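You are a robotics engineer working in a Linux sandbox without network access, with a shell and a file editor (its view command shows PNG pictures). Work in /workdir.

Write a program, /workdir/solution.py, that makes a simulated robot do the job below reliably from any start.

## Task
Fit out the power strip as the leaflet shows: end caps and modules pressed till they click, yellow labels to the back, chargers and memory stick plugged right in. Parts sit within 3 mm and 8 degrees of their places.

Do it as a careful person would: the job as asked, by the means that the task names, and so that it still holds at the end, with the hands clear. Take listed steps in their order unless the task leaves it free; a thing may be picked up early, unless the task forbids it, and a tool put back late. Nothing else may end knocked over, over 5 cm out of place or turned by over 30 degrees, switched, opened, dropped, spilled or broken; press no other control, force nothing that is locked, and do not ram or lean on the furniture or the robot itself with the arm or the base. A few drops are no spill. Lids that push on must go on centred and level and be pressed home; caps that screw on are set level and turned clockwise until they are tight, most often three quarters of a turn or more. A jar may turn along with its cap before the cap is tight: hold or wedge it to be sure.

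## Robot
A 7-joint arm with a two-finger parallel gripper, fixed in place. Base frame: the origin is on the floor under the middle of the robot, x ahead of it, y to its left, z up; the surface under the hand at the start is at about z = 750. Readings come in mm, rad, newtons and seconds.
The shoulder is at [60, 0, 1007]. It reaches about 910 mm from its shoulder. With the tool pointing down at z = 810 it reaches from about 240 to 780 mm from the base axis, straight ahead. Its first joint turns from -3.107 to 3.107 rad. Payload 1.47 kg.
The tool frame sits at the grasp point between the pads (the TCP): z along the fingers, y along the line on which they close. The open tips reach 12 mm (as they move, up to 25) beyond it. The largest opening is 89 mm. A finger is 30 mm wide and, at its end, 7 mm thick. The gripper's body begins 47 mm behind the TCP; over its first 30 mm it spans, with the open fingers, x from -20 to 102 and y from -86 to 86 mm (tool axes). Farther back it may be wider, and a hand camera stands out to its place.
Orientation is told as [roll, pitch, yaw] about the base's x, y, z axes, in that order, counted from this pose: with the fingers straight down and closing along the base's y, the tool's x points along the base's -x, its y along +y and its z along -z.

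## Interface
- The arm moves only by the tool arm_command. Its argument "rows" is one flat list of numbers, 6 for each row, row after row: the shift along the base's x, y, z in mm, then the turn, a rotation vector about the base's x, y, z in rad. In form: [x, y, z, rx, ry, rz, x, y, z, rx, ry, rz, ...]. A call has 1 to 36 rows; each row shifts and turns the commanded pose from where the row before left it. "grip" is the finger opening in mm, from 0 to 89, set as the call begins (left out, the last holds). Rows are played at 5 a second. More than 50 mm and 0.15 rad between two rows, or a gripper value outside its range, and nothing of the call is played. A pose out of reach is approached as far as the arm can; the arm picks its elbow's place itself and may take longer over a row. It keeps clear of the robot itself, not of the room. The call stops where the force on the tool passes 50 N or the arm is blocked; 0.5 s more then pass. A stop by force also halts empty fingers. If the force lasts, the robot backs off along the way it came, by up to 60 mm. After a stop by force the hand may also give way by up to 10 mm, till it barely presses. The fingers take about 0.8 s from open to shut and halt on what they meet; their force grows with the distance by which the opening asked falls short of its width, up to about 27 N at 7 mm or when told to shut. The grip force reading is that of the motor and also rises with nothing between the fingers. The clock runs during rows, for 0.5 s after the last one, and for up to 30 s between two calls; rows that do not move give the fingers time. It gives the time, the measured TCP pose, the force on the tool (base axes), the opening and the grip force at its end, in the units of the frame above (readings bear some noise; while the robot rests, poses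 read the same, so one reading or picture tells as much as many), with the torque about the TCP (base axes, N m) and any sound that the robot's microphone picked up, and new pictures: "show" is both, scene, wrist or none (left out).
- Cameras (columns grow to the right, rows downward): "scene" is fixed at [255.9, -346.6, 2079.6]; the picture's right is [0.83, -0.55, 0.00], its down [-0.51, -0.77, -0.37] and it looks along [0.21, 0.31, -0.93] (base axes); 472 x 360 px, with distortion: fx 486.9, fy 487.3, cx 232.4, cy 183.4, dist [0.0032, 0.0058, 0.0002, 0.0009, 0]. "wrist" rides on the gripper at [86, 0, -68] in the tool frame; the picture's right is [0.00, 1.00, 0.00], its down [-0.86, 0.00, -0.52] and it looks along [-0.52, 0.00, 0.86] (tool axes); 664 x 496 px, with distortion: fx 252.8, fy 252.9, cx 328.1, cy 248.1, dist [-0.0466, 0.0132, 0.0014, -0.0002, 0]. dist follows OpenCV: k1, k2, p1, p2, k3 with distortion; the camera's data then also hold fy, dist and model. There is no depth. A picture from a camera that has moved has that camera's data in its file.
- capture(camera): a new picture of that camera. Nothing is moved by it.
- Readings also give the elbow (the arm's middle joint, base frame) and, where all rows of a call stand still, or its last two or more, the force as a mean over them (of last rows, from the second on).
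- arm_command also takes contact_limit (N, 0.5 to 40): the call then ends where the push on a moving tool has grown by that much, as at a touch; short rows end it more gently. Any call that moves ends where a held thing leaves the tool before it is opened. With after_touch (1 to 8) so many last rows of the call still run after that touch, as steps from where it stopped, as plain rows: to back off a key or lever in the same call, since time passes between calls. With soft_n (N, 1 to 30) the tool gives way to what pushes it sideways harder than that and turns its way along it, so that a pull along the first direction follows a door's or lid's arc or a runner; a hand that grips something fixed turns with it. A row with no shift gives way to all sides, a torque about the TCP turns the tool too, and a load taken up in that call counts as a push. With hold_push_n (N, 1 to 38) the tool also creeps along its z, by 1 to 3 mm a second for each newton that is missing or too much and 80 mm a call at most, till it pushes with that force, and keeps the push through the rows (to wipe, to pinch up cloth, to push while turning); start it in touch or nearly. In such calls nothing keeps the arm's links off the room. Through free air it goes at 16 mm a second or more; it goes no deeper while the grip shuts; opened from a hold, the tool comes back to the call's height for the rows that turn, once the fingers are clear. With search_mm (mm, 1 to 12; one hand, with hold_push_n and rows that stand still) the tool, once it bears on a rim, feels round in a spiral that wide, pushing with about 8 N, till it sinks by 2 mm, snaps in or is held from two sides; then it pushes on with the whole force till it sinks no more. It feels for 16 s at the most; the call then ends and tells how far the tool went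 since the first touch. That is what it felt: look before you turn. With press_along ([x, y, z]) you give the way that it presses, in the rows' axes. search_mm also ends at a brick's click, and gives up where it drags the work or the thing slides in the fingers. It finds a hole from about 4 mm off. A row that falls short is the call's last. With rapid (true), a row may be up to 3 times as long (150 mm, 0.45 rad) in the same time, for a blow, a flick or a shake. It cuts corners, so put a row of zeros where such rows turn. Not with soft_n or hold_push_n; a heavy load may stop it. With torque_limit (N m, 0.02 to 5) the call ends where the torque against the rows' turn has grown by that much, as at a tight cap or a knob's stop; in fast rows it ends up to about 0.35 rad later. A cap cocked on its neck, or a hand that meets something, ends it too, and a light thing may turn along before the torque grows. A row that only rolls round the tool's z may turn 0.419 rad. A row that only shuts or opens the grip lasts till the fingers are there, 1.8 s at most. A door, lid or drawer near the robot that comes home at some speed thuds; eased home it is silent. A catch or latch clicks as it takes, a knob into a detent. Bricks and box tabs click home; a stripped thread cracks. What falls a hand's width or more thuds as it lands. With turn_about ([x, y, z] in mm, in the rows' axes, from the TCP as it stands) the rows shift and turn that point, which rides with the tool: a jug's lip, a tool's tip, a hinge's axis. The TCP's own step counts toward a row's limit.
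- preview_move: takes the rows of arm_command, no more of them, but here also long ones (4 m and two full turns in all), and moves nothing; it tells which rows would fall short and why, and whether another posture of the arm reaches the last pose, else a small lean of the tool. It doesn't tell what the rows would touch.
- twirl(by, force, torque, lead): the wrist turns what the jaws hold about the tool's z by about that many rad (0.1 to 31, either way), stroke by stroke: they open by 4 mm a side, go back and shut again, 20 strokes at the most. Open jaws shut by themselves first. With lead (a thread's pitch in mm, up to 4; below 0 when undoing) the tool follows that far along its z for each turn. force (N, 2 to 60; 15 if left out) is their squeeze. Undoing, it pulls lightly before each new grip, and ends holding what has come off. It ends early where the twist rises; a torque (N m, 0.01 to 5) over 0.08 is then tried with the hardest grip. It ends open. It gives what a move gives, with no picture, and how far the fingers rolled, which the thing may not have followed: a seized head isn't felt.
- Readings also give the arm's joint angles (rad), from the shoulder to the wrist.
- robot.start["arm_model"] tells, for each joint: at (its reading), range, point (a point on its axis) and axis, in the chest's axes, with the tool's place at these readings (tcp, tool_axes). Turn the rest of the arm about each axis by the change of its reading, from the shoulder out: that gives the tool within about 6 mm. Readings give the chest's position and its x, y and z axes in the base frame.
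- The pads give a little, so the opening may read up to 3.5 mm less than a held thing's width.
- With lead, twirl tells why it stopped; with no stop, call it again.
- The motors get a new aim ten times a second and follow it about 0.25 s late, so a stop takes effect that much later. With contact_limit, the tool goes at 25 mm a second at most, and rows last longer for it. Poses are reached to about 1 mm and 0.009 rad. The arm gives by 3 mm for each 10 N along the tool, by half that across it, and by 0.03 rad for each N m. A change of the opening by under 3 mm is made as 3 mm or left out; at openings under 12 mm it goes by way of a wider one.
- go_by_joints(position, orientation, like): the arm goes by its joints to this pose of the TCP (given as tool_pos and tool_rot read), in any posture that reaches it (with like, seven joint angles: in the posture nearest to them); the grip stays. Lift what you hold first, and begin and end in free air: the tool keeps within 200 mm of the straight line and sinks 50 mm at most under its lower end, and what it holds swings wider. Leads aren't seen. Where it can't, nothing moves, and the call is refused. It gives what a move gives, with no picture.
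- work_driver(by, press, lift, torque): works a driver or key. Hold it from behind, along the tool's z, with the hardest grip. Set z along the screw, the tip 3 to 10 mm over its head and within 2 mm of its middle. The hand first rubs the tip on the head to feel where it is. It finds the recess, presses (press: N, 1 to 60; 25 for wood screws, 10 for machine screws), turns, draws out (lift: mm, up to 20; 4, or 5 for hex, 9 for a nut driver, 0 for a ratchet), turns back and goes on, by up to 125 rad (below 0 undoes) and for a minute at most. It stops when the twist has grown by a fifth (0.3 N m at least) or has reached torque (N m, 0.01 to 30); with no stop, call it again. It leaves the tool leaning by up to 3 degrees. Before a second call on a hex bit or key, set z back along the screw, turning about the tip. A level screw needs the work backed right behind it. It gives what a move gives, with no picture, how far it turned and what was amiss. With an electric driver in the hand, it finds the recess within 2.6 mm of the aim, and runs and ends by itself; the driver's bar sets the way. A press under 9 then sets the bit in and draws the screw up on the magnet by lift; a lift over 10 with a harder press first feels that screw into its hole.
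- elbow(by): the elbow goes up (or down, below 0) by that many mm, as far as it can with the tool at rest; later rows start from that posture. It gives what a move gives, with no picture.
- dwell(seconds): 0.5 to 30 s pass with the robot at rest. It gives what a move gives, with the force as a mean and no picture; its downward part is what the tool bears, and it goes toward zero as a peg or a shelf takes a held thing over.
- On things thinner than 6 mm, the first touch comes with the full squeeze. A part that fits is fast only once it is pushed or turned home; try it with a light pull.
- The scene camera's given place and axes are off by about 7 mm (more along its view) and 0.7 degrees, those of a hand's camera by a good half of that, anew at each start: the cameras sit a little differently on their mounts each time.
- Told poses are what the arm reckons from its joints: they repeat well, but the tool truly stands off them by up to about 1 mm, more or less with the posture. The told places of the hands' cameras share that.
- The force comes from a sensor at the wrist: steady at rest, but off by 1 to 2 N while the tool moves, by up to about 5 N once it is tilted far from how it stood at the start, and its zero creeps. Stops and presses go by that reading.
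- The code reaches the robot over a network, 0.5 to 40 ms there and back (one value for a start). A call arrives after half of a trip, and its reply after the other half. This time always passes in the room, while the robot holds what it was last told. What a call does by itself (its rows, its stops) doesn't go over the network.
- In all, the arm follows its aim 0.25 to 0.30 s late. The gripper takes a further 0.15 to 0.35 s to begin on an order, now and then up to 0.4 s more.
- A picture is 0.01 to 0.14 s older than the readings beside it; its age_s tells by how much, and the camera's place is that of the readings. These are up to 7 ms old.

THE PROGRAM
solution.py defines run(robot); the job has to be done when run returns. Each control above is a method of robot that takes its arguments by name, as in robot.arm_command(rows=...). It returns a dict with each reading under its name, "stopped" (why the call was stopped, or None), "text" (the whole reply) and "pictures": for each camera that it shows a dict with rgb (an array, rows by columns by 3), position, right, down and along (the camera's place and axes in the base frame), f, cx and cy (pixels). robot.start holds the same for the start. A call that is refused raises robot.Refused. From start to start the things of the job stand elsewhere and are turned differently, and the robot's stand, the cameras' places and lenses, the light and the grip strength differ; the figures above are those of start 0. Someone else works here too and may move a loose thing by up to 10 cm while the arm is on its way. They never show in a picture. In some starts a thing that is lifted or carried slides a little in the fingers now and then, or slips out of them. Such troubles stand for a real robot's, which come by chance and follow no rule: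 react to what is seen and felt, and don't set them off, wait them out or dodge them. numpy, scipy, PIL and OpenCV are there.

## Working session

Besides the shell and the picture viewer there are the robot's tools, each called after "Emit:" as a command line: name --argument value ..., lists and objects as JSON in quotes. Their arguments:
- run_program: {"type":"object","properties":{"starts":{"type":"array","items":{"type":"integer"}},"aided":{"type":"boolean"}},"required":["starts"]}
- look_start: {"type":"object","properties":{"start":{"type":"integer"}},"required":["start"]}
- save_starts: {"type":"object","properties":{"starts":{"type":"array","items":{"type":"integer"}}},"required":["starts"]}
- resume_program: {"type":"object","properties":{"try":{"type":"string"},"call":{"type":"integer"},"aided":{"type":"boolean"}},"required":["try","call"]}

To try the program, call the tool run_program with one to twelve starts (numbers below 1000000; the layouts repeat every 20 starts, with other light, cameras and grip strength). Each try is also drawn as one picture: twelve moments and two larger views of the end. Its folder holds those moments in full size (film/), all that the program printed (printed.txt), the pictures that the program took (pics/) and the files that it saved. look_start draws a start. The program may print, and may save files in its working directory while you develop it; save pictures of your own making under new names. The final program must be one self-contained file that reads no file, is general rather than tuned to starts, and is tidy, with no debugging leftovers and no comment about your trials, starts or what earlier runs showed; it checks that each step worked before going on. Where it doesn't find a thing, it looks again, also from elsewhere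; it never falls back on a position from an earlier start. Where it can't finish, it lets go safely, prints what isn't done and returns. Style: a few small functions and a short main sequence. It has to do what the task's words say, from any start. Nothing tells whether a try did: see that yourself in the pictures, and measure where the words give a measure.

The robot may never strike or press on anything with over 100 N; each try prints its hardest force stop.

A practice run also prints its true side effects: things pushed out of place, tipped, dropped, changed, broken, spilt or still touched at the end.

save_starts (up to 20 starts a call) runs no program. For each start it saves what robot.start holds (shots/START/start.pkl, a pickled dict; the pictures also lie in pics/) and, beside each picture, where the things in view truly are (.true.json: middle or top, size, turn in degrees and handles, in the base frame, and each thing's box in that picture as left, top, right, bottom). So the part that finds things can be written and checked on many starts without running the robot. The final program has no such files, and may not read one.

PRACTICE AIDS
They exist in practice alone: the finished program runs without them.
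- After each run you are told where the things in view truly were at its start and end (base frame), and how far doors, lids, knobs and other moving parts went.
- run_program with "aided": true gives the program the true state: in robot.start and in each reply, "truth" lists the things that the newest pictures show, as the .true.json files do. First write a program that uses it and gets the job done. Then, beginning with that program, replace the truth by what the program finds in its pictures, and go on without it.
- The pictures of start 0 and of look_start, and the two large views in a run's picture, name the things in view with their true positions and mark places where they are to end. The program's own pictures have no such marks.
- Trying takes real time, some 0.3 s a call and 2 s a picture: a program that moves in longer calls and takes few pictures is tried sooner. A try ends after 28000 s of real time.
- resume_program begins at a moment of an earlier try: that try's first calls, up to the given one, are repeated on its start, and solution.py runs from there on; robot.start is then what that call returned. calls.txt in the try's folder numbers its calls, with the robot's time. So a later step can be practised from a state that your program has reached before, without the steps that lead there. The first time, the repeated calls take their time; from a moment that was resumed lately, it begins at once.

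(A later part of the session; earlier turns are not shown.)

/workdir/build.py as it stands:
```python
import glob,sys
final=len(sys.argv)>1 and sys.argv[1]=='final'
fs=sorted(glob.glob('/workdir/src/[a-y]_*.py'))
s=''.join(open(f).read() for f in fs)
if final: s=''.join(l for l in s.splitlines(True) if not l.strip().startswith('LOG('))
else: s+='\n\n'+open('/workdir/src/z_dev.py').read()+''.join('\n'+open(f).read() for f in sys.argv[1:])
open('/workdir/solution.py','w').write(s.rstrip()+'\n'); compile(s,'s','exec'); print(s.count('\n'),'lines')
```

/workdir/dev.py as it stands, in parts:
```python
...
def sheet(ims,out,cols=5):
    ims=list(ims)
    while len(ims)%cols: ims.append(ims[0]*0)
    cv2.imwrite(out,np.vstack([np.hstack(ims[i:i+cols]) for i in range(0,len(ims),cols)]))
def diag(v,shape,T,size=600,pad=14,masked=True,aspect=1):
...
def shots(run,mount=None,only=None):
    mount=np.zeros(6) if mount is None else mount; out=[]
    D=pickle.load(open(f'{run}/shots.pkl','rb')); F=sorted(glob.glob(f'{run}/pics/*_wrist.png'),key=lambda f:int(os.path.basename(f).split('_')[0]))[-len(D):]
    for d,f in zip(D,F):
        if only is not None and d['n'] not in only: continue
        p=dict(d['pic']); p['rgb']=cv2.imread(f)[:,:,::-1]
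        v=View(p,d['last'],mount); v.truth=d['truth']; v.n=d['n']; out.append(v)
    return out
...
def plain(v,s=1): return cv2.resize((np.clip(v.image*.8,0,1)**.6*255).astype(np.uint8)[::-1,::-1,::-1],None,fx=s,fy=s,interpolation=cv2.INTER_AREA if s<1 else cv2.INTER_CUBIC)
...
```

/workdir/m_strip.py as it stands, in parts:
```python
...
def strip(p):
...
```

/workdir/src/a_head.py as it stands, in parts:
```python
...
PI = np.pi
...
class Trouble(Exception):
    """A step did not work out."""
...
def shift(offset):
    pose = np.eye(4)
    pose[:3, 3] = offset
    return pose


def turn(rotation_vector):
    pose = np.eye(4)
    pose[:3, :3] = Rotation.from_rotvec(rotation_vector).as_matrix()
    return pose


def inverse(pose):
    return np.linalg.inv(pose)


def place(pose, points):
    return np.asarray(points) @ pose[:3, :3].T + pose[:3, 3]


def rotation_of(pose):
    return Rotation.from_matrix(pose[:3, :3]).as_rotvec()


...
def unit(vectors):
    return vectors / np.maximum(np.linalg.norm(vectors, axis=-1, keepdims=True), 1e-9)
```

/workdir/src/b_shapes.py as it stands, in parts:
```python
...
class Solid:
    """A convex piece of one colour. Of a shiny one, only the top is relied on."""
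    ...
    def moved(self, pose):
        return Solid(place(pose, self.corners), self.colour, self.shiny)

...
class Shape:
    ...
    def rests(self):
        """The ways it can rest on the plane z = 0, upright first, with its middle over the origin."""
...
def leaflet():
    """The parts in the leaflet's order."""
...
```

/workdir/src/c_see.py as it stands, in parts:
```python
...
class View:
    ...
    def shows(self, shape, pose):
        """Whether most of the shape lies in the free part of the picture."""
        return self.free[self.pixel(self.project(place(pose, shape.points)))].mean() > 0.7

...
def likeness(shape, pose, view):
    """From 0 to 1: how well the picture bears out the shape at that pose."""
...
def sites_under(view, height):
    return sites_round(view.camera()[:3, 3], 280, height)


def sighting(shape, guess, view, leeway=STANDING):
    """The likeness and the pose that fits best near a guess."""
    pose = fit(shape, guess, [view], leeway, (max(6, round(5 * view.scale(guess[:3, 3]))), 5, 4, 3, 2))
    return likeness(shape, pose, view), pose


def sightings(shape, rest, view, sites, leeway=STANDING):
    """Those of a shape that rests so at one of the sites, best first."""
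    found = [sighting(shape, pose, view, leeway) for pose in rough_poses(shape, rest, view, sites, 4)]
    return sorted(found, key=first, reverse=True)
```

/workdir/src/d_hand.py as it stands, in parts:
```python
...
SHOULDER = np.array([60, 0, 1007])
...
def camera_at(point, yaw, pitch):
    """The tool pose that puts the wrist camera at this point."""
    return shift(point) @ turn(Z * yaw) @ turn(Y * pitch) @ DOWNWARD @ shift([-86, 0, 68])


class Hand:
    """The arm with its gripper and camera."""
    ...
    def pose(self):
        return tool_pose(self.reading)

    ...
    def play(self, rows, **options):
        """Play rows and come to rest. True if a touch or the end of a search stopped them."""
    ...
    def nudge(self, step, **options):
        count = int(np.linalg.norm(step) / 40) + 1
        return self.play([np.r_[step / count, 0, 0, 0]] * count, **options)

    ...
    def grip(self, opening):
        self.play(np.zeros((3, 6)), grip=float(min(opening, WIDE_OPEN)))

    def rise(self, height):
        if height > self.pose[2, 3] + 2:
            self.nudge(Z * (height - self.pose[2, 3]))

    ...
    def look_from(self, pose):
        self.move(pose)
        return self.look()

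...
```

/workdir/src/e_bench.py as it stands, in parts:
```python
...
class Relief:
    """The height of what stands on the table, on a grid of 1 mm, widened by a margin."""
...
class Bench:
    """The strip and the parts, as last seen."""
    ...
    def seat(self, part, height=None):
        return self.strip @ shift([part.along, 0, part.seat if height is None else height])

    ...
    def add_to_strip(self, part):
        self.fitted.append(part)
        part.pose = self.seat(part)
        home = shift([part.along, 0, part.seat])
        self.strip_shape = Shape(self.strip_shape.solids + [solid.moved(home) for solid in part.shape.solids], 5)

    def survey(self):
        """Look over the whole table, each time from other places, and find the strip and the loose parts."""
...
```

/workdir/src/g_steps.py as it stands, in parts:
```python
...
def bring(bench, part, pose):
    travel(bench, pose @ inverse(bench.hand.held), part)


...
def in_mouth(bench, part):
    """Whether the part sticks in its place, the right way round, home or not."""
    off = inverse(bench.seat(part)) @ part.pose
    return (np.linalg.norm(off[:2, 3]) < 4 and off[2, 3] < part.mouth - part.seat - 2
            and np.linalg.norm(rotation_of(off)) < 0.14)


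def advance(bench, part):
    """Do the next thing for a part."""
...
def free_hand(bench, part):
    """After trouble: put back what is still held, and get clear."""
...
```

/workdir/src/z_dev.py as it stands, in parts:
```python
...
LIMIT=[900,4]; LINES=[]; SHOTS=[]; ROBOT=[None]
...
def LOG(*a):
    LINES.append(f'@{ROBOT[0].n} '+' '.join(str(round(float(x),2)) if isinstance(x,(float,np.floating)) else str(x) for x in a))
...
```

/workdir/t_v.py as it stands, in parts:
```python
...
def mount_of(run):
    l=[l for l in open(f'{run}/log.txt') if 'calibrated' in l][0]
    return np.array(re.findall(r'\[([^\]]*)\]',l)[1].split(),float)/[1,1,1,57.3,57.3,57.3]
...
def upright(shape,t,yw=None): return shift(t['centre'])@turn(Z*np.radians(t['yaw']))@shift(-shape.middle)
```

```bash
cd /workdir && cat > x_drop.py <<'EOF'
# dev: let parts fall on purpose, to see how they come to lie and whether the program gets them back
LIMIT[:]=[globals().get('TLIM',1000),99]
DROP=dict(armed=False,rng=None,extra=[],modes=(.3,.5,.2),views=True,p=.55)
_line_up=line_up; _relief=Bench.relief
def tr(part):
    name='end cap' if 'cap' in part.name else part.name
    ts=[t for t in ROBOT[0].truth if t['name']==name]
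    return min(ts,key=lambda t:np.linalg.norm(np.array(t['centre'])[:2]-DROP['at'][:2])) if ts else None
def line_up(bench,part,swivels):
    if not DROP['armed']: return _line_up(bench,part,swivels)
    DROP['armed']=False; rng=DROP['rng']; hand=bench.hand; mode=rng.choice(['hover','approach','tray'],p=DROP['modes'])
    near=np.sign(place(inverse(bench.strip),SHOULDER)[1]); step=np.zeros(3)
    if mode=='hover': bring(bench,part,bench.seat(part,68))
    elif mode=='approach':
        off=np.array([rng.uniform(-25,25),near*rng.uniform(25,110),0]); bring(bench,part,bench.seat(part,68)@shift(off)); step=-bench.strip[:3,:3]@off*min(1,60/np.linalg.norm(off))
    else:
        hand.nudge(35*Z); step=unit((bench.seat(part)-hand.pose)[:3,3]*[1,1,0])*rng.uniform(0,110)
    op=hand.opening; hand.held=None
    hand.play([np.r_[step/3,0,0,0]]*3+[np.zeros(6)]*2,grip=float(op+6))
    DROP['at']=hand.pose[:3,3]; hand.rise(950); hand.grip(89)
    c=DROP['at']*[1,1,0]+[0,0,780]
    for k,(yw,pt) in enumerate(((1,.1),(.6,.25),(1.4,.25))[:3 if DROP['views'] else 1]):
        try: hand.look_from(camera_at(c+place(turn(Z*yw*PI),[-60,0,250 if k==0 else 190]),yw*PI,pt))
        except Trouble: continue
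        t=tr(part)
        if t and k==0: c=np.array(t['centre'],float)
    t=tr(part); DROP['t']=t
    LOG('DROPPED',part.name,mode,'|',t and (place(inverse(bench.strip),t['centre'])-[part.along,0,0]).round(0),'tilt',t and t['tilt'],'dyaw',t and round((t['yaw']-np.degrees(rotation_of(bench.strip)[2])+180)%360-180))
    raise Trouble('it slipped out of the fingers')
def relief2(self,floor,margin,without=None):
    things=[(self.strip_shape,self.strip)]+[(p.shape,p.pose) for p in self.loose if p.pose is not None and p is not without]
    return Relief([s.moved(T) for sh,T in things for s in sh.solids]+DROP['extra'],floor,margin)
Bench.relief=relief2
def drop_all(bench,seed):
    rng=DROP['rng']=np.random.default_rng(seed); skip=set()
    for i,part in enumerate(list(bench.loose)):
        if any(abs(part.along-a)<(1 if part.plug else 50) for a in skip):
            bench.parts.remove(part); bench.parts.append(part); part.name+=' '; continue
        DROP['armed']=rng.random()<DROP['p']; n=0; lost=False
        for _ in range(14):
            try:
                if lost: free_hand(bench,part); bench.survey(); lost=False
                advance(bench,part)
                if part.pressed and in_mouth(bench,part): bench.add_to_strip(part); LOG('HOME',part.name); break
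            except Trouble as e:
                LOG('TROUBLE',part.name,e); lost=True; n+=1
                if n>=3 or n>=2 and 'be found' in str(e): break
        if part not in bench.fitted:
            LOG('GAVE UP',part.name); skip.add(part.along); t=DROP.get('t')
            try: free_hand(bench,part)
            except Trouble: pass
            bench.parts.remove(part)
            if t: c=np.array(t['centre']); DROP['extra'].append(Solid(c+np.array(list(product((-30,30),(-30,30),(-25,28))))))
def _collect(robot):
    bench=Bench(Hand(robot)); free_hand(bench,None); bench.survey()
    drop_all(bench,int(abs(robot.start['pictures']['wrist']['rgb'].sum())))
_run=_collect
EOF
python build.py x_drop.py
```

```text
1301 lines
```

Emit:
run_program --starts '[52,54,55,56,57,58,59,42,43,46,47,41]' --aided true

```text
start 52: the simulator could not run this start; take another

start 54: the simulator could not run this start; take another

start 55: the simulator could not run this start; take another

start 56: the simulator could not run this start; take another

start 57: the program ran to its end; ended at 1000 s after 384 calls; force stops 0; side effects: none; picture: runs/013_start57/film.png
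truly, at the start (base frame, mm): power strip middle [520.0, 60.0, 771.0], turned -90.0 degrees; end cap middle [479.0, -229.0, 776.0], turned -86.0 degrees; end cap middle [495.0, -313.0, 776.0], turned -69.0 degrees; switch module middle [585.0, 365.0, 773.0], turned -86.0 degrees; white socket module middle [585.0, 287.0, 773.0], turned -96.0 degrees; orange socket module middle [585.0, 443.0, 773.0], turned -81.0 degrees; usb module middle [500.0, 335.0, 773.0], turned -93.0 degrees; network module middle [500.0, 445.0, 773.0], turned -85.0 degrees; video module middle [389.0, 301.0, 760.0], turned 154.0 degrees; blank module middle [500.0, 390.0, 773.0], turned -88.0 degrees; white charger middle [575.0, -267.0, 791.0], turned -79.0 degrees; black charger middle [561.0, -198.0, 791.0], turned -79.0 degrees; memory stick middle [588.0, -338.0, 791.0], turned -79.0 degrees; spray head middle [766.0, -186.0, 884.0], turned -71.0 degrees; parts tray middle [550.0, -272.0, 763.0], turned -79.0 degrees; spray trigger middle [776.0, -215.0, 960.0], turned to -0.0 degrees (shut 0.0, open 19.0)
truly, at the end (base frame, mm): power strip middle [520.0, 60.0, 771.0], turned -90.0 degrees; end cap middle [520.0, -71.0, 781.0], turned 90.0 degrees; end cap middle [520.0, 191.0, 781.0], turned -90.0 degrees; switch module middle [520.0, 152.0, 784.0], turned -90.0 degrees; white socket module middle [454.0, 76.0, 769.0], turned -87.0 degrees; orange socket module middle [585.0, 443.0, 773.0], turned -81.0 degrees; usb module middle [520.0, 26.0, 784.0], turned -90.0 degrees; network module middle [368.0, 15.0, 760.0], turned 101.0 degrees; video module middle [389.0, 301.0, 760.0], turned 154.0 degrees; blank module middle [500.0, 390.0, 773.0], turned -88.0 degrees; white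 charger middle [575.0, -267.0, 791.0], turned -79.0 degrees; black charger middle [523.0, 61.0, 787.0], turned -90.0 degrees; leaflet middle [814.0, 109.0, 883.0], turned -92.0 degrees; parts tray middle [565.0, 365.0, 755.0], turned -90.0 degrees; spray head middle [766.0, -186.0, 884.0], turned -71.0 degrees; spray bottle middle [764.0, -181.0, 850.0], turned -71.0 degrees
truly, parts that move: spray trigger turns from 0 (shut) to 19 (open) degrees: -0 at the start, -0 to -0 on the way, -0 at the end
    ^^^^^^^^^^^^^^^^^^^^^^^^^^^^^^^
RuntimeError: dev limit

start 58: the simulator could not run this start; take another

start 59: the program ran to its end; ended at 1007 s after 356 calls; force stops 0; side effects: none; picture: runs/013_start59/film.png
truly, at the start (base frame, mm): power strip middle [520.0, 60.0, 771.0], turned -90.0 degrees; end cap middle [513.0, -228.0, 776.0], turned -108.0 degrees; end cap middle [497.0, -312.0, 776.0], turned -91.0 degrees; switch module middle [585.0, 365.0, 773.0], turned -86.0 degrees; white socket module middle [585.0, 287.0, 773.0], turned -96.0 degrees; orange socket module middle [585.0, 443.0, 773.0], turned -81.0 degrees; usb module middle [500.0, 335.0, 773.0], turned -93.0 degrees; network module middle [500.0, 445.0, 773.0], turned -85.0 degrees; video module middle [428.0, 305.0, 760.0], turned -52.0 degrees; blank module middle [500.0, 390.0, 773.0], turned -88.0 degrees; white charger middle [588.0, -298.0, 791.0], turned -101.0 degrees; black charger middle [601.0, -229.0, 791.0], turned -101.0 degrees; memory stick middle [575.0, -369.0, 791.0], turned -101.0 degrees
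truly, at the end (base frame, mm): power strip middle [520.0, 60.0, 771.0], turned -90.0 degrees; end cap middle [520.0, -71.0, 781.0], turned -90.0 degrees; end cap middle [384.0, -332.0, 772.0], turned -46.0 degrees; switch module middle [585.0, 365.0, 773.0], turned -86.0 degrees; white socket module middle [520.0, 106.0, 784.0], turned -90.0 degrees; orange socket module middle [519.0, 61.0, 800.0], turned -90.0 degrees; usb module middle [500.0, 335.0, 773.0], turned -93.0 degrees; video module middle [428.0, 305.0, 760.0], turned -52.0 degrees; blank module middle [500.0, 390.0, 773.0], turned -88.0 degrees; white charger middle [523.0, 120.0, 813.0], turned -104.0 degrees; black charger middle [601.0, -229.0, 791.0], turned -101.0 degrees; memory stick middle [575.0, -369.0, 791.0], turned -101.0 degrees; parts tray middle [565.0, 365.0, 755.0], turned -90.0 degrees; leaflet middle [811.0, 114.0, 883.0], turned -96.0 degrees
truly, parts that move: spray trigger turns from 0 (shut) to 19 (open) degrees: -0 at the start, -0 to -0 on the way, -0 at the end; spray nozzle turns from 0 (shut) to 90 (open) degrees: 0 at the start, 0 to 0 on the way, 0 at the end
    ^^^^^^^^^^^^^^^^^^^^^^^^^^^^^^^
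RuntimeError: dev limit

start 42: the program ran to its end; ended at 1000 s after 432 calls; force stops 0; side effects: none; picture: runs/013_start42/film.png
truly, at the start (base frame, mm): power strip middle [520.0, 60.0, 771.0], turned -90.0 degrees; end cap middle [483.0, -222.0, 776.0], turned -109.0 degrees; end cap middle [465.0, -305.0, 776.0], turned -92.0 degrees; switch module middle [557.0, 379.0, 773.0], turned -91.0 degrees; white socket module middle [550.0, 301.0, 773.0], turned -101.0 degrees; orange socket module middle [563.0, 457.0, 773.0], turned -86.0 degrees; usb module middle [469.0, 356.0, 773.0], turned -98.0 degrees; network module middle [478.0, 466.0, 773.0], turned -90.0 degrees; video module middle [476.0, 297.0, 764.0], turned 82.0 degrees; blank module middle [474.0, 411.0, 773.0], turned -93.0 degrees; white charger middle [556.0, -295.0, 791.0], turned -102.0 degrees; black charger middle [572.0, -227.0, 791.0], turned -102.0 degrees; memory stick middle [541.0, -365.0, 791.0], turned -102.0 degrees; parts tray middle [537.0, 381.0, 755.0], turned -95.0 degrees
truly, at the end (base frame, mm): power strip middle [520.0, 60.0, 771.0], turned -90.0 degrees; end cap middle [520.0, -71.0, 781.0], turned 90.0 degrees; end cap middle [520.0, 191.0, 781.0], turned -90.0 degrees; switch module middle [520.0, 152.0, 784.0], turned -90.0 degrees; white socket module middle [520.0, 107.0, 784.0], turned -90.0 degrees; orange socket module middle [392.0, 108.0, 772.0], turned 174.0 degrees; usb module middle [469.0, 356.0, 773.0], turned -98.0 degrees; network module middle [520.0, 3.0, 784.0], turned -90.0 degrees; video module middle [519.0, -21.0, 800.0], turned -90.0 degrees; blank module middle [474.0, 411.0, 773.0], turned -93.0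 degrees; white charger middle [446.0, 102.0, 761.0], turned -90.0 degrees; black charger middle [572.0, -227.0, 791.0], turned -102.0 degrees; memory stick middle [515.0, 58.0, 784.0], turned 132.0 degrees; parts tray middle [537.0, 381.0, 755.0], turned -95.0 degrees; leaflet middle [812.0, 167.0, 883.0], turned -90.0 degrees
truly, parts that move: spray trigger turns from 0 (shut) to 19 (open) degrees: -0 at the start, -0 to -0 on the way, -0 at the end; spray nozzle turns from 0 (shut) to 90 (open) degrees: 0 at the start, 0 to 0 on the way, 0 at the end
    ^^^^^^^^^^^^^^^^^^^^^^^^^^^^^^^
RuntimeError: dev limit

start 43: the program did not end by itself; ended at 275 s after 160 calls; force stops 0; side effects: none; picture: runs/013_start43/film.png
truly, at the start (base frame, mm): power strip middle [520.0, 60.0, 771.0], turned -90.0 degrees; end cap middle [518.0, -198.0, 776.0], turned -101.0 degrees; end cap middle [511.0, -282.0, 776.0], turned -84.0 degrees; switch module middle [585.0, 365.0, 773.0], turned -86.0 degrees; white socket module middle [585.0, 287.0, 773.0], turned -96.0 degrees; orange socket module middle [585.0, 443.0, 773.0], turned -81.0 degrees; usb module middle [500.0, 335.0, 773.0], turned -93.0 degrees; network module middle [500.0, 445.0, 773.0], turned -85.0 degrees; video module middle [404.0, 168.0, 760.0], turned -101.0 degrees; blank module middle [500.0, 390.0, 773.0], turned -88.0 degrees; white charger middle [600.0, -259.0, 791.0], turned -94.0 degrees; black charger middle [605.0, -189.0, 791.0], turned -94.0 degrees; memory stick middle [595.0, -331.0, 791.0], turned -94.0 degrees; parts tray middle [565.0, 365.0, 755.0], turned -90.0 degrees
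truly, at the end (base frame, mm): power strip middle [520.0, 60.0, 771.0], turned -90.0 degrees; end cap middle [394.0, -183.0, 763.0], turned -29.0 degrees; end cap middle [520.0, 191.0, 781.0], turned -90.0 degrees; switch module middle [585.0, 365.0, 773.0], turned -86.0 degrees; white socket module middle [585.0, 287.0, 773.0], turned -96.0 degrees; orange socket module middle [585.0, 443.0, 773.0], turned -81.0 degrees; usb module middle [500.0, 335.0, 773.0], turned -93.0 degrees; network module middle [500.0, 445.0, 773.0], turned -85.0 degrees; video module middle [404.0, 168.0, 760.0], turned -101.0 degrees; blank module middle [500.0, 390.0, 773.0], turned -88.0 degrees; white charger middle [523.0, 105.0, 787.0], turned -90.0 degrees; black charger middle [605.0, -189.0, 791.0], turned -94.0 degrees; memory stick middle [595.0, -331.0, 791.0], turned -94.0 degrees; parts tray middle [575.0, -257.0, 763.0], turned -94.0 degrees; spray nozzle middle [783.0, -237.0, 995.0], turned to 0.0 degrees (shut 0.0, open 90.0); spray trigger middle [776.0, -215.0, 960.0], turned to -0.0 degrees (shut 0.0, open 19.0)
truly, parts that move: spray trigger turns from 0 (shut) to 19 (open) degrees: -0 at the start, -0 to -0 on the way, -0 at the end; spray nozzle turns from 0 (shut) to 90 (open) degrees: 0 at the start, 0 to 0 on the way, 0 at the end

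start 46: the program ran to its end; ended at 1001 s after 426 calls; force stops 0; side effects: none; picture: runs/013_start46/film.png
truly, at the start (base frame, mm): power strip middle [520.0, 110.0, 771.0], turned -90.0 degrees; end cap middle [520.0, -131.0, 776.0], turned -99.0 degrees; end cap middle [517.0, -216.0, 776.0], turned -82.0 degrees; switch module middle [585.0, 415.0, 773.0], turned -86.0 degrees; white socket module middle [585.0, 337.0, 773.0], turned -96.0 degrees; orange socket module middle [585.0, 493.0, 773.0], turned -81.0 degrees; usb module middle [500.0, 385.0, 773.0], turned -93.0 degrees; network module middle [500.0, 495.0, 773.0], turned -85.0 degrees; video module middle [422.0, 226.0, 760.0], turned 83.0 degrees; blank module middle [500.0, 440.0, 773.0], turned -88.0 degrees; white charger middle [605.0, -190.0, 791.0], turned -92.0 degrees; black charger middle [608.0, -120.0, 791.0], turned -92.0 degrees; memory stick middle [602.0, -262.0, 791.0], turned -92.0 degrees; parts tray middle [565.0, 415.0, 755.0], turned -90.0 degrees; leaflet middle [790.0, 177.0, 883.0], turned -91.0 degrees
truly, at the end (base frame, mm): power strip middle [520.0, 110.0, 771.0], turned -90.0 degrees; end cap middle [520.0, -21.0, 781.0], turned -90.0 degrees; end cap middle [520.0, 241.0, 781.0], turned -90.0 degrees; switch module middle [520.0, 202.0, 784.0], turned -90.0 degrees; white socket module middle [612.0, 419.0, 773.0], turned -104.0 degrees; orange socket module middle [585.0, 493.0, 773.0], turned -81.0 degrees; usb module middle [520.0, 76.0, 784.0], turned -90.0 degrees; network module middle [520.0, 53.0, 784.0], turned -90.0 degrees; video module middle [520.0, 29.0, 784.0], turned -90.0 degrees; blank module middle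 [358.0, 152.0, 760.0], turned -162.0 degrees; white charger middle [605.0, -190.0, 791.0], turned -92.0 degrees; black charger middle [608.0, -120.0, 791.0], turned -92.0 degrees; memory stick middle [602.0, -262.0, 791.0], turned -92.0 degrees; parts tray middle [565.0, 415.0, 755.0], turned -90.0 degrees; parts tray middle [580.0, -189.0, 763.0], turned -92.0 degrees; leaflet middle [790.0, 177.0, 883.0], turned -91.0 degrees
truly, parts that move: spray trigger turns from 0 (shut) to 19 (open) degrees: -0 at the start, -0 to -0 on the way, -0 at the end; spray nozzle turns from 0 (shut) to 90 (open) degrees: 0 at the start, 0 to 0 on the way, 0 at the end
    ^^^^^^^^^^^^^^^^^^^^^^^^^^^^^^^
RuntimeError: dev limit

start 47: the program ran to its end; ended at 1001 s after 437 calls; force stops 0; side effects: rail network is still touched; picture: runs/013_start47/film.png
truly, at the start (base frame, mm): power strip middle [520.0, 10.0, 771.0], turned -90.0 degrees; end cap middle [484.0, -272.0, 776.0], turned -104.0 degrees; end cap middle [473.0, -356.0, 776.0], turned -87.0 degrees; switch module middle [585.0, 315.0, 773.0], turned -86.0 degrees; white socket module middle [585.0, 237.0, 773.0], turned -96.0 degrees; orange socket module middle [585.0, 393.0, 773.0], turned -81.0 degrees; usb module middle [500.0, 285.0, 773.0], turned -93.0 degrees; network module middle [500.0, 395.0, 773.0], turned -85.0 degrees; video module middle [382.0, 255.0, 760.0], turned 150.0 degrees; blank module middle [500.0, 340.0, 773.0], turned -88.0 degrees; white charger middle [563.0, -337.0, 791.0], turned -97.0 degrees; black charger middle [572.0, -268.0, 791.0], turned -97.0 degrees; memory stick middle [554.0, -409.0, 791.0], turned -97.0 degrees; spray head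 middle [766.0, -236.0, 884.0], turned -71.0 degrees; parts tray middle [539.0, -334.0, 763.0], turned -97.0 degrees; spray trigger middle [776.0, -265.0, 960.0], turned to -0.0 degrees (shut 0.0, open 19.0)
truly, at the end (base frame, mm): power strip middle [520.0, 10.0, 771.0], turned -90.0 degrees; end cap middle [520.0, -121.0, 781.0], turned -90.0 degrees; end cap middle [520.0, 141.0, 781.0], turned -90.0 degrees; switch module middle [520.0, 102.0, 784.0], turned -90.0 degrees; white socket module middle [520.0, 57.0, 784.0], turned -90.0 degrees; orange socket module middle [520.0, 11.0, 784.0], turned -90.0 degrees; usb module middle [520.0, -24.0, 784.0], turned -90.0 degrees; network module middle [411.0, 23.0, 821.0], turned 23.0 degrees; video module middle [382.0, 255.0, 760.0], turned 150.0 degrees; blank module middle [500.0, 340.0, 773.0], turned -88.0 degrees; white charger middle [563.0, -337.0, 791.0], turned -97.0 degrees; black charger middle [573.0, -268.0, 791.0], turned -96.0 degrees; memory stick middle [554.0, -409.0, 791.0], turned -97.0 degrees; parts tray middle [565.0, 315.0, 755.0], turned -90.0 degrees; parts tray middle [539.0, -334.0, 763.0], turned -97.0 degrees; leaflet middle [819.0, 68.0, 883.0], turned -96.0 degrees
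truly, parts that move: spray trigger turns from 0 (shut) to 19 (open) degrees: -0 at the start, -0 to -0 on the way, -0 at the end; spray nozzle turns from 0 (shut) to 90 (open) degrees: 0 at the start, 0 to 0 on the way, 0 at the end
    ^^^^^^^^^^^^^^^^^^^^^^^^^^^^^^^
RuntimeError: dev limit

start 41: the program ran to its end; ended at 1000 s after 408 calls; force stops 0; side effects: none; picture: runs/013_start41/film.png
truly, at the start (base frame, mm): power strip middle [620.0, 60.0, 771.0], turned -90.0 degrees; end cap middle [585.0, -225.0, 776.0], turned -84.0 degrees; end cap middle [604.0, -308.0, 776.0], turned -67.0 degrees; switch module middle [685.0, 365.0, 773.0], turned -86.0 degrees; white socket module middle [685.0, 287.0, 773.0], turned -96.0 degrees; orange socket module middle [685.0, 443.0, 773.0], turned -81.0 degrees; usb module middle [600.0, 335.0, 773.0], turned -93.0 degrees; network module middle [600.0, 445.0, 773.0], turned -85.0 degrees; video module middle [526.0, 155.0, 760.0], turned 17.0 degrees; blank module middle [600.0, 390.0, 773.0], turned -88.0 degrees; white charger middle [682.0, -259.0, 791.0], turned -77.0 degrees; black charger middle [667.0, -191.0, 791.0], turned -77.0 degrees; memory stick middle [699.0, -329.0, 791.0], turned -77.0 degrees; parts tray middle [665.0, 365.0, 755.0], turned -90.0 degrees
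truly, at the end (base frame, mm): power strip middle [620.0, 60.0, 771.0], turned -90.0 degrees; end cap middle [620.0, -71.0, 781.0], turned 90.0 degrees; end cap middle [620.0, 191.0, 781.0], turned 90.0 degrees; switch module middle [553.0, 129.0, 775.0], turned -103.0 degrees; white socket module middle [685.0, 287.0, 773.0], turned -96.0 degrees; orange socket module middle [685.0, 443.0, 773.0], turned -81.0 degrees; usb module middle [600.0, 335.0, 773.0], turned -93.0 degrees; network module middle [600.0, 445.0, 773.0], turned -85.0 degrees; video module middle [510.0, 152.0, 760.0], turned 5.0 degrees; blank module middle [600.0, 390.0, 773.0], turned -88.0 degrees; white charger middle [682.0, -259.0, 791.0], turned -77.0 degrees; black charger middle [667.0, -191.0, 791.0], turned -77.0 degrees; memory stick middle [699.0, -329.0, 791.0], turned -77.0 degrees; spray head middle [866.0, -186.0, 884.0], turned -71.0 degrees; spray bottle middle [864.0, -181.0, 850.0], turned -71.0 degrees; parts tray middle [658.0, -265.0, 763.0], turned -77.0 degrees
    ^^^^^^^^^^^^^^^^^^^^^^^^^^^^^^^
RuntimeError: dev limit
```

```bash
cd /workdir; ls runs | grep 013; cat runs/013_start43/printed.txt | tail -5; tail -3 runs/013_start43/calls.txt; ls runs/013_start43; for s in 41 42 46 47 57 59; do echo "== $s"; grep -h 'DROPPED\|TROUBLE\|GAVE\|HOME' runs/013_start$s/log.txt | cut -c1-120 | sed 's/ module//; s/TROUBLE/T/' | grep -v 'T .*slipped'; done
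```

```text
013_start41
013_start42
013_start43
013_start46
013_start47
013_start52
013_start54
013_start55
013_start56
013_start57
013_start58
013_start59
158 273.5 s capture
159 275.3 s arm_command
160 275.3 s capture
calls.txt
film
film.png
pics
printed.txt
solution.py
== 41
@39 DROPPED left end cap approach | [-38. -50.  22.] tilt 89 dyaw 0
@129 T left end cap it won't go in
@218 HOME left end cap
@235 DROPPED right end cap approach | [ -89. -120.   13.] tilt 90 dyaw 146
@268 T right end cap the fingers met something beside it
@368 HOME right end cap
@385 DROPPED switch approach | [ 24. -67.  25.] tilt 70 dyaw -13
@399 T switch it is not where it was
== 42
@39 HOME left end cap
@56 DROPPED right end cap hover | [58.  3. 17.] tilt 100 dyaw -131
@119 HOME right end cap
@135 DROPPED switch tray | [-224.   37.   24.] tilt 0 dyaw 5
@169 HOME switch
@186 DROPPED white socket hover | [ 0. -0. 36.] tilt 0 dyaw 0
@211 HOME white socket
@228 DROPPED orange socket approach | [ -47. -128.   23.] tilt 85 dyaw -97
@242 T orange socket it is not where it was
@254 T orange socket it can't be found
@254 GAVE UP orange socket
@283 HOME network
@333 DROPPED video hover | [ 0. -1. 51.] tilt 39 dyaw 0
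@348 T video it is not where it was
@360 T video it can't be found
@360 GAVE UP video
@378 DROPPED white charger approach | [  4. -74.  11.] tilt 78 dyaw 0
@390 T white charger there is no way to take hold of it
@401 T white charger there is no way to take hold of it
@401 GAVE UP white charger
@419 DROPPED memory stick approach | [-32.  -5.  35.] tilt 124 dyaw -138
== 46
@39 HOME left end cap
@56 HOME right end cap
@77 HOME switch
@79 T white socket it is not where it was
@91 T white socket it can't be found
@91 GAVE UP white socket
@173 HOME usb
@192 DROPPED network approach | [  19. -119.   23.] tilt 85 dyaw 26
@264 HOME network
@313 DROPPED video tray | [-294. -120.   11.] tilt 85 dyaw 90
@385 HOME video
@402 DROPPED blank approach | [-145. -163.   11.] tilt 85 dyaw -71
@414 T blank there is no way to take hold of it
== 47
@42 HOME left end cap
@58 DROPPED right end cap tray | [146.  -4.  34.] tilt 90 dyaw -10
@117 HOME right end cap
@134 DROPPED switch approach | [  12. -127.   23.] tilt 85 dyaw 43
@149 T switch it is not where it was
@215 HOME switch
@236 HOME white socket
@253 DROPPED orange socket approach | [ 13. -93.  21.] tilt 180 dyaw 7
@267 T orange socket it is not where it was
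@346 HOME orange socket
@362 DROPPED usb tray | [-296.  -20.   24.] tilt 0 dyaw -7
@401 HOME usb
@418 DROPPED network approach | [ -70. -110.   11.] tilt 85 dyaw 113
== 57
@40 HOME left end cap
@57 DROPPED right end cap approach | [  14. -104.   29.] tilt 90 dyaw -27
@141 T right end cap it won't go in
@225 HOME right end cap
@246 HOME switch
@263 DROPPED white socket approach | [ 31. -65.  19.] tilt 0 dyaw 3
@281 T white socket the fingers met something beside it
@300 T white socket the fingers met something beside it
@300 GAVE UP white socket
@332 HOME usb
@349 DROPPED network hover | [ -11. -152.   11.] tilt 85 dyaw -169
@361 T network it can't be found
@361 GAVE UP network
== 59
@39 DROPPED left end cap approach | [ -11. -154.   22.] tilt 180 dyaw -3
@88 T left end cap the fingers met something beside it
@179 T left end cap it won't go in
@179 GAVE UP left end cap
@210 HOME right end cap
@233 HOME white socket
@250 DROPPED orange socket hover | [-1. -3. 54.] tilt 8 dyaw 0
@267 T orange socket stopped in row 3: the held thing left the tool; the commanded pose is now the measured
@279 T orange socket it can't be found
@279 GAVE UP orange socket
@297 DROPPED network approach | [   3. -124.   20.] tilt 180 dyaw 2
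@309 T network it can't be found
@309 GAVE UP network
@327 DROPPED white charger hover | [-17.   1.  64.] tilt 90 dyaw -14
@343 T white charger it is not where it was
```

```bash
cd /workdir && cat runs/013_start52/printed.txt 2>/dev/null | tail -3; ls runs/013_start52; grep '^@' runs/013_start46/log.txt | awk -F'[@ ]' '$2>=77 && $2<=175' | cut -c1-150
```

```text
pics
printed.txt
solution.py
@77 check switch module 0.79 [-0.37 -0.35  0.12] at [519.8 202.3 784.3] yaw -90 tilt 0 ERR [-0.2  0.3  0.3] dyaw -0.4 ttilt 0
@77 HOME switch module
@79 not at its place white socket module 0.14 at [586.5 337.  771.8] yaw -96 tilt 0 ERR [-19.5 -63.   -1.2] dyaw 9.2 ttilt 0
@79 TROUBLE white socket module it is not where it was
@91 strip 0.92 [520.43 109.54 749.73]
@91 found usb module 0.76 at [501.2 384.5 771.7] yaw -93 tilt 0 ERR [ 1.2 -0.5 -1.3] dyaw 0.1 ttilt 0
@91 found video module 0.7 at [422.  225.3 758.8] yaw -97 tilt 85 ERR [ 0.  -0.7 -1.2] dyaw -180.0 ttilt 85
@91 found memory stick 0.7 at [ 601.2 -263.1  789.7] yaw -92 tilt 0 ERR [-0.8 -1.1 -1.3] dyaw -0.0 ttilt 0
@91 found orange socket module 0.65 at [586.2 492.2 772.2] yaw -80 tilt 0 ERR [ 1.2 -0.8 -0.8] dyaw 1.2 ttilt 0
@91 found network module 0.65 at [501.  494.6 772.6] yaw -85 tilt 0 ERR [ 1.  -0.4 -0.4] dyaw -0.3 ttilt 0
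@91 found white charger 0.65 at [ 605.  -191.2  790.6] yaw -91 tilt 0 ERR [-0.  -1.2 -0.4] dyaw 1.3 ttilt 0
@91 found blank module 0.62 at [501.6 439.  772.3] yaw -88 tilt 0 ERR [ 1.6 -1.  -0.7] dyaw -0.1 ttilt 0
@91 found black charger 0.61 at [ 607.9 -120.6  790.8] yaw -91 tilt 0 ERR [-0.1 -0.6 -0.2] dyaw 1.5 ttilt 0
@91 TROUBLE white socket module it can't be found
@91 GAVE UP white socket module
@93 close usb module 0.97 at [500.  384.2 772.3] yaw -94 tilt 0 ERR [-0.  -0.8 -0.7] dyaw -0.8 ttilt 0
@93 grasp usb module seat w 45 tcp [-0.15  0.   54.  ] z [ 0.  0. -1.] x [-1.  0. -0.]
@99 TROUBLE usb module it slipped out of the fingers
@112 strip 0.9 [520.38 110.66 749.11]
@112 found memory stick 0.73 at [ 602.4 -262.8  789.6] yaw -95 tilt 0 ERR [ 0.4 -0.8 -1.4] dyaw -2.5 ttilt 0
@112 found black charger 0.65 at [ 608.3 -119.8  790.6] yaw -92 tilt 0 ERR [ 0.3  0.2 -0.4] dyaw -0.1 ttilt 0
@112 found network module 0.64 at [501.7 496.  771.8] yaw -85 tilt 0 ERR [ 1.7  1.  -1.2] dyaw -0.5 ttilt 0
@112 found orange socket module  0.62 at [587.2 493.5 771.3] yaw -80 tilt 0
@112 found white charger 0.61 at [ 605.6 -190.3  790.2] yaw -90 tilt 1 ERR [ 0.6 -0.3 -0.8] dyaw 2.3 ttilt 0
@112 found blank module 0.6 at [501.7 440.7 772.2] yaw -88 tilt 0 ERR [ 1.7  0.7 -0.8] dyaw 0.0 ttilt 0
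@112 found video module 0.67 at [421.4 232.4 760. ] yaw 86 tilt 85 ERR [-0.6  0.4  0. ] dyaw -0.0 ttilt 85
@112 found usb module 0.64 at [417.7 183.9 761.1] yaw -87 tilt 85 ERR [0.7 1.9 1.1] dyaw 0.5 ttilt 85
@114 close usb module 0.9 at [417.8 182.2 759.7] yaw -87 tilt 85 ERR [ 0.8  0.2 -0.3] dyaw -0.2 ttilt 85
@114 grasp usb module [ 393.99 -343.89  758.52] w 40 tcp [19.52 -0.    8.  ] z [-1.  0. -0.] x [ 0. -0. -1.]
@122 held usb module 0.71 at [ 380.3 -329.2  795.8] yaw -46 tilt 85 ERR [ 0.3 -0.2 -1.2] dyaw 2.4 ttilt 84 moved [ 0.34  0.02 -0.31] [-0.05  0.55  0.0
@131 close usb module 0.97 at [ 381.1 -330.4  760.6] yaw -47 tilt 85 ERR [ 0.1 -0.4  0.6] dyaw -0.5 ttilt 85
@131 grasp usb module [ 380.49 -329.98  750.  ] w 45 tcp [16.55 -0.   39.11] z [-0.64  0.   -0.77] x [ 0.77 -0.   -0.64]
@139 held usb module 0.73 at [ 380.9 -329.   803.1] yaw -46 tilt 1 ERR [-0.1 -0.  -0.9] dyaw -0.2 ttilt 2 moved [ 0.88 -0.35  0.34] [-0.03  1.16  0.02
@147 close usb module 0.93 at [ 380.3 -331.3  768. ] yaw -46 tilt 0 ERR [-0.7  0.7 -1. ] dyaw -0.3 ttilt 0
@147 grasp usb module seat w 45 tcp [-0.15  0.   54.  ] z [-0.  0. -1.] x [ 1. -0. -0.]
@154 held usb module 0.91 at [520.2  76.4 837.1] yaw -91 tilt 2 ERR [ 0.2  0.4 -1.9] dyaw 0.4 ttilt 0 moved [ 1.12 -0.08  0.34] [-0.12  1.85  0.06]
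@154 track strip 0.86 0.86 [ 0.24 -1.12  0.16] -0.24
@169 inserted usb module True over seat -0.61 room 1.62
@173 check usb module 0.95 [0.3  0.   0.16] at [520.2  75.6 782.8] yaw -90 tilt 0 ERR [ 0.2 -0.4 -1.2] dyaw -0.4 ttilt 1
@173 HOME usb module
```

```bash
cd /workdir && cat > t_a.py <<'EOF'
from t_v import *
run='runs/013_start46'; V=shots(run,mount_of(run),range(79,92)); P={p.name:p for p in leaflet()}; p=P['white socket module']; ims=[]
for v in V:
    t=[t for t in v.truth if t['name']==p.name]
    if not t: continue
    T=upright(p.shape,t[0]); s,T2=sighting(p.shape,T,v)
    f=sightings(p.shape,p.shape.rests[0],v,sites_under(v,753))
    print(v.n,t[0]['centre'],t[0]['yaw'],v.shows(p.shape,T),round(likeness(p.shape,T,v),2),round(s,2),[(round(a,2),b[:2,3].round()) for a,b in f[:3]])
    ims.append(diag(v,p.shape,T2,300,25))
ims.append(cv2.resize(plain(V[0]),(300,300)))
sheet(ims,'v/a.png',4)
EOF
export OMP_NUM_THREADS=1 OPENBLAS_NUM_THREADS=1; python t_a.py
```

```text
79 [606.0, 400.0, 773.0] -105.0 True 0.4 0.57 [(0.88, array([604., 395.])), (0.38, array([514., 176.])), (0.31, array([639., 386.]))]
83 [612.0, 419.0, 773.0] -104.0 False 0.0 0.0 [(0.3, array([523., 194.])), (0.25, array([475., 323.])), (0.24, array([467., 328.]))]
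85 [612.0, 419.0, 773.0] -104.0 False 0.0 0.0 [(0.35, array([556., 199.])), (0.31, array([519., 200.])), (0.3, array([488., 306.]))]
87 [612.0, 419.0, 773.0] -104.0 False 0.0 0.59 [(0.34, array([519., 206.])), (0.29, array([477.,  15.])), (0.26, array([508., -65.]))]
89 [612.0, 419.0, 773.0] -104.0 False 0.0 0.0 [(0.26, array([585., -54.])), (0.26, array([509., -91.])), (0.25, array([507., -95.]))]
91 [612.0, 419.0, 773.0] -104.0 False 0.0 0.0 [(0.33, array([ 494., -283.])), (0.3, array([ 494., -281.])), (0.26, array([ 552., -324.]))]
```

View /workdir/v/a.png

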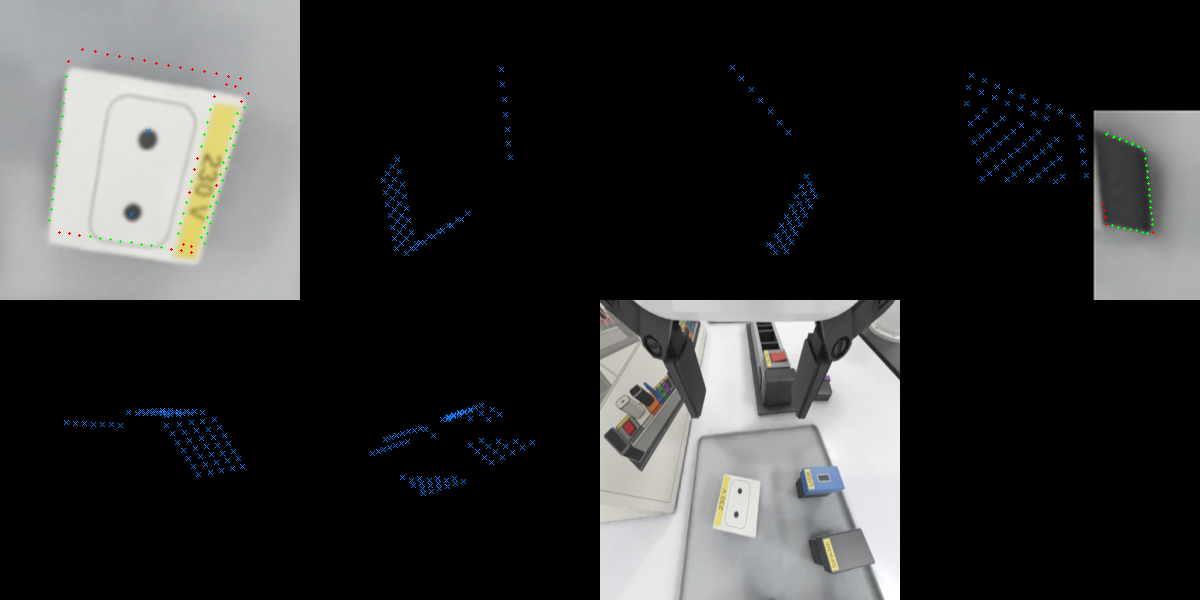

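```bash
cd /workdir && cat > lg.sh <<'EOF'
#!/bin/bash
# lg.sh RUN FROM TO [all] : log lines between calls
awk -v a=$2 -v b=$3 -v all=$4 '{m=$1; gsub(/[@#]/,"",m); if(m+0>=a && m+0<=b && (all!="" || $1 ~ /^@/)) print}' runs/$1/log.txt | sed 's/ module//; s/  */ /g; s/stopped in row//; s/contact_limit/cl/' | cut -c1-${W:-170}
EOF
chmod +x lg.sh; ./lg.sh 013_start41 247 268 all | grep -v 'found'; echo; ./lg.sh 013_start57 275 281 all | grep -v 'found [^w]'; echo;  ./lg.sh 013_start59 39 130 | grep -v 'found [^l]'
```

```text
@247 strip 0.96 [620.11 61.06 750.37]
 #248 t560 p[500.6, 21.1, 835.7] r[0.0, 0.002, 0.962] F[0.6, -0.8, -0.4] op 88.8 
@249 close right end cap 1.0 at [500.3 19.6 763.7] yaw -125 tilt 90 ERR [0.3 0.6 0.7] dyaw 179.1 ttilt 90
@249 grasp right end cap [454.21 79.91 762.8 ] w 57 tcp [-21.85 0. 22.5 ] z [ 1. 0. -0.] x [-0. 0. -1.]
 #250 t567 p[500.5, 18.8, 835.5] r[0.0, 0.003, -2.18] F[0.5, -0.4, -0.4] op 88.8 
 #251 t568 p[500.5, 18.8, 835.5] r[0.0, 0.003, -2.18] F[0.4, -0.5, -0.4] op 66.7 {'grip': 67.0} 
 #252 t571 p[499.4, 20.1, 785.3] r[-0.002, 0.001, -2.182] F[0.5, -0.4, -0.5] op 66.7 {'cl': 5} 
 #253 t573 p[499.5, 20.0, 785.6] r[0.0, 0.001, -2.182] F[0.4, -0.5, -0.5] op 58.1 {'grip': 0.0} 
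 #254 t575 p[499.6, 19.8, 810.8] r[0.0, 0.001, -2.182] F[0.4, -0.3, -0.8] op 58.1 {'cl': 25} 
 #255 t576 p[499.7, 20.3, 842.5] r[0.0, 0.001, -2.182] F[0.4, -0.4, -0.8] op 58.1 
 #256 t578 p[432.6, 74.8, 842.3] r[-0.009, -0.004, -2.939] F[0.4, -0.6, -0.8] op 58.1 
 #257 t580 p[431.8, 76.1, 819.4] r[0.004, 0.007, -2.939] F[0.3, -0.3, -0.8] op 58.1 {'cl': 8} 
@258 held right end cap 0.72 at [433.4 76.4 797.9] yaw -168 tilt 90 ERR [0.4 0.4 0.9] dyaw 16.7 ttilt 90 moved [ 1.34 -0.06 -0.34] [ 0.07 0.07 -0.08]
 #259 t583 p[431.4, 74.9, 792.7] r[0.004, -0.002, -2.946] F[0.6, -0.5, -0.7] op 58.1 {'cl': 8} 
 #260 t584 p[431.8, 75.1, 785.6] r[0.002, -0.002, -2.944] F[0.3, -0.5, -0.1] op 58.1 {'cl': 3} [' 1: TOUCH']
 #261 t586 p[431.8, 75.2, 785.6] r[0.002, -0.002, -2.944] F[0.2, -0.6, -0.5] op 68.3 {'grip': 68.1} 
 #262 t588 p[431.5, 75.4, 830.5] r[0.002, -0.002, -2.946] F[0.5, -0.4, -0.6] op 68.3 
 #263 t591 p[409.2, 69.5, 832.1] r[0.004, 1.037, -2.945] F[1.0, -1.0, -0.3] op 68.3 
 #264 t593 p[409.1, 70.9, 828.1] r[0.002, 1.051, -2.937] F[0.9, -0.9, -0.3] op 68.3 {'cl': 8} 
 #265 t595 p[409.1, 70.7, 828.2] r[0.002, 1.051, -2.937] F[0.9, -0.9, -0.3] op 88.8 {'grip': 89.0} 
@266 close right end cap 0.99 at [432.2 75.3 763.9] yaw -169 tilt 90 ERR [0.2 0.3 0.9] dyaw 0.2 ttilt 90
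@266 grasp right end cap [432.43 75.49 750.15] w 57 tcp [-13.72 0. 46.62] z [ 0.5 0. -0.87] x [-0.87 0. -0.5 ]
 #267 t597 p[408.3, 71.5, 828.0] r[0.002, 1.051, -2.946] F[1.2, -1.0, -0.4] op 66.7 {'grip': 67.0} 
 #268 t598 p[408.1, 71.7, 827.1] r[0.002, 1.051, -2.946] F[1.0, -0.9, -0.4] op 66.7 {'cl': 5} ["out of reach, approached as far as the arm can: row 1 (row 1: the arm woul
@268 TROUBLE right end cap the fingers met something beside it

@275 strip 0.89 [520.7 61.38 749.79]
@275 found white charger 0.64 at [ 574.9 -265.6 792. ] yaw -79 tilt 0 ERR [-0.1 1.4 1. ] dyaw -0.4 ttilt 0
@275 found white socket 0.55 at [453.5 78. 768.8] yaw -87 tilt 1 ERR [-0.5 2. -0.2] dyaw 0.0 ttilt 0
 #276 t761 p[454.4, 77.7, 850.2] r[0.002, -0.012, -3.088] F[0.5, 0.4, -0.2] op 88.8 
@277 close white socket 0.91 at [452.8 76.9 767.7] yaw -87 tilt 0 ERR [-1.2 0.9 -1.3] dyaw -0.1 ttilt 0
@277 grasp white socket seat w 45 tcp [-11.9 0. 54. ] z [ 0. 0. -1.] x [-1. 0. -0.]
 #278 t765 p[452.2, 88.2, 852.1] r[-0.005, -0.007, -1.519] F[0.6, 0.5, -0.4] op 88.8 
 #279 t768 p[451.5, 88.9, 852.3] r[0.003, -0.003, -1.519] F[0.6, 0.8, -0.3] op 54.9 {'grip': 55.0} 
 #280 t770 p[453.2, 89.2, 806.4] r[0.002, 0.005, -1.518] F[0.3, 1.0, -0.1] op 54.9 {'cl': 5} [' 3: TOUCH']
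 #281 t772 p[453.1, 89.1, 808.5] r[0.0, 0.005, -1.518] F[0.4, 0.7, -0.1] op 54.9 
@281 TROUBLE white socket the fingers met something beside it

@39 DROPPED left end cap approach | [ -11. -154. 22.] tilt 180 dyaw -3
@39 TROUBLE left end cap it slipped out of the fingers
@51 strip 0.92 [521.06 59.82 749.52]
@51 found left end cap 0.71 at [366.4 199.4 769.3] yaw 87 tilt 180 ERR [ 0.4 -0.6 -2.7] dyaw -179.9 ttilt 180
@53 close left end cap 0.73 at [364.6 200.8 770.6] yaw 88 tilt 180 ERR [-1.4 0.8 -1.4] dyaw -179.3 ttilt 180
@53 grasp left end cap [296.21 297.66 794.6 ] w 57 tcp [ 0.2 -0. -6.05] z [0. 0. 1.] x [-1. 0. 0.]
@61 held left end cap 0.76 at [296.9 296.8 808.4] yaw 51 tilt 179 ERR [-0.1 -0.2 -0.6] dyaw -179.7 ttilt 180 moved [ 0.12 0.32 -1.1 ] [ 0.03 -0.72 -0.01]
@68 close left end cap 0.83 at [297.5 296.9 773.6] yaw 51 tilt 180
@68 grasp left end cap [310.03 315.07 762.8 ] w 57 tcp [21.31 -0. 10.31] z [-0.87 0. 0.5 ] x [-0.5 0. -0.87]
@76 held left end cap 0.72 at [296.5 298.4 795.3] yaw 51 tilt 90 ERR [-1.5 -0.6 2.3] dyaw -111.7 ttilt 90 moved [2.28 0.03 1.39] [ 0.04 -0.04 -0.06]
@86 close left end cap 0.89 at [291.5 301.3 763.4] yaw 52 tilt 90 ERR [-6.5 3.3 0.4] dyaw -179.6 ttilt 90
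@86 grasp left end cap [296.21 297.66 750.15] w 57 tcp [14.12 -0. 46.62] z [-0.5 0. -0.87] x [ 0.87 -0. -0.5 ]
@88 TROUBLE left end cap the fingers met something beside it
@103 strip 0.9 [520.75 57.41 749.01]
@103 found left end cap 0.65 at [291.5 301.3 763.4] yaw 52 tilt 90 ERR [-6.5 3.3 0.4] dyaw -179.6 ttilt 90
@105 close left end cap 0.96 at [299.4 297.4 761. ] yaw -128 tilt 90 ERR [ 1.4 -0.6 -2. ] dyaw 0.0 ttilt 90
@105 grasp left end cap [ 402.27 -334.4 762.8 ] w 57 tcp [26.25 0. 22.5 ] z [-1. 0. -0.] x [-0. 0. 1.]
@113 held left end cap 0.87 at [ 380.8 -329.6 799.2] yaw -12 tilt 89 ERR [-1.2 -0.6 -0.8] dyaw 53.2 ttilt 90 moved [ 0.18 -0.11 -0.4 ] [-0.04 0.93 0.02]
@122 close left end cap 0.97 at [ 380.9 -329.2 761.1] yaw -11 tilt 90 ERR [-1.1 -0.2 -1.9] dyaw -0.3 ttilt 90
@122 grasp left end cap [ 380.49 -329.98 750.15] w 57 tcp [14.12 -0. 46.62] z [-0.5 0. -0.87] x [ 0.87 -0. -0.5 ]
@130 held left end cap 0.99 at [ 380.4 -330.4 806.8] yaw -46 tilt 1 ERR [-2.6 0.6 -0.2] dyaw -0.0 ttilt 179 moved [0.37 0.13 0.47] [ 0.03 0.65 -0.06]
```

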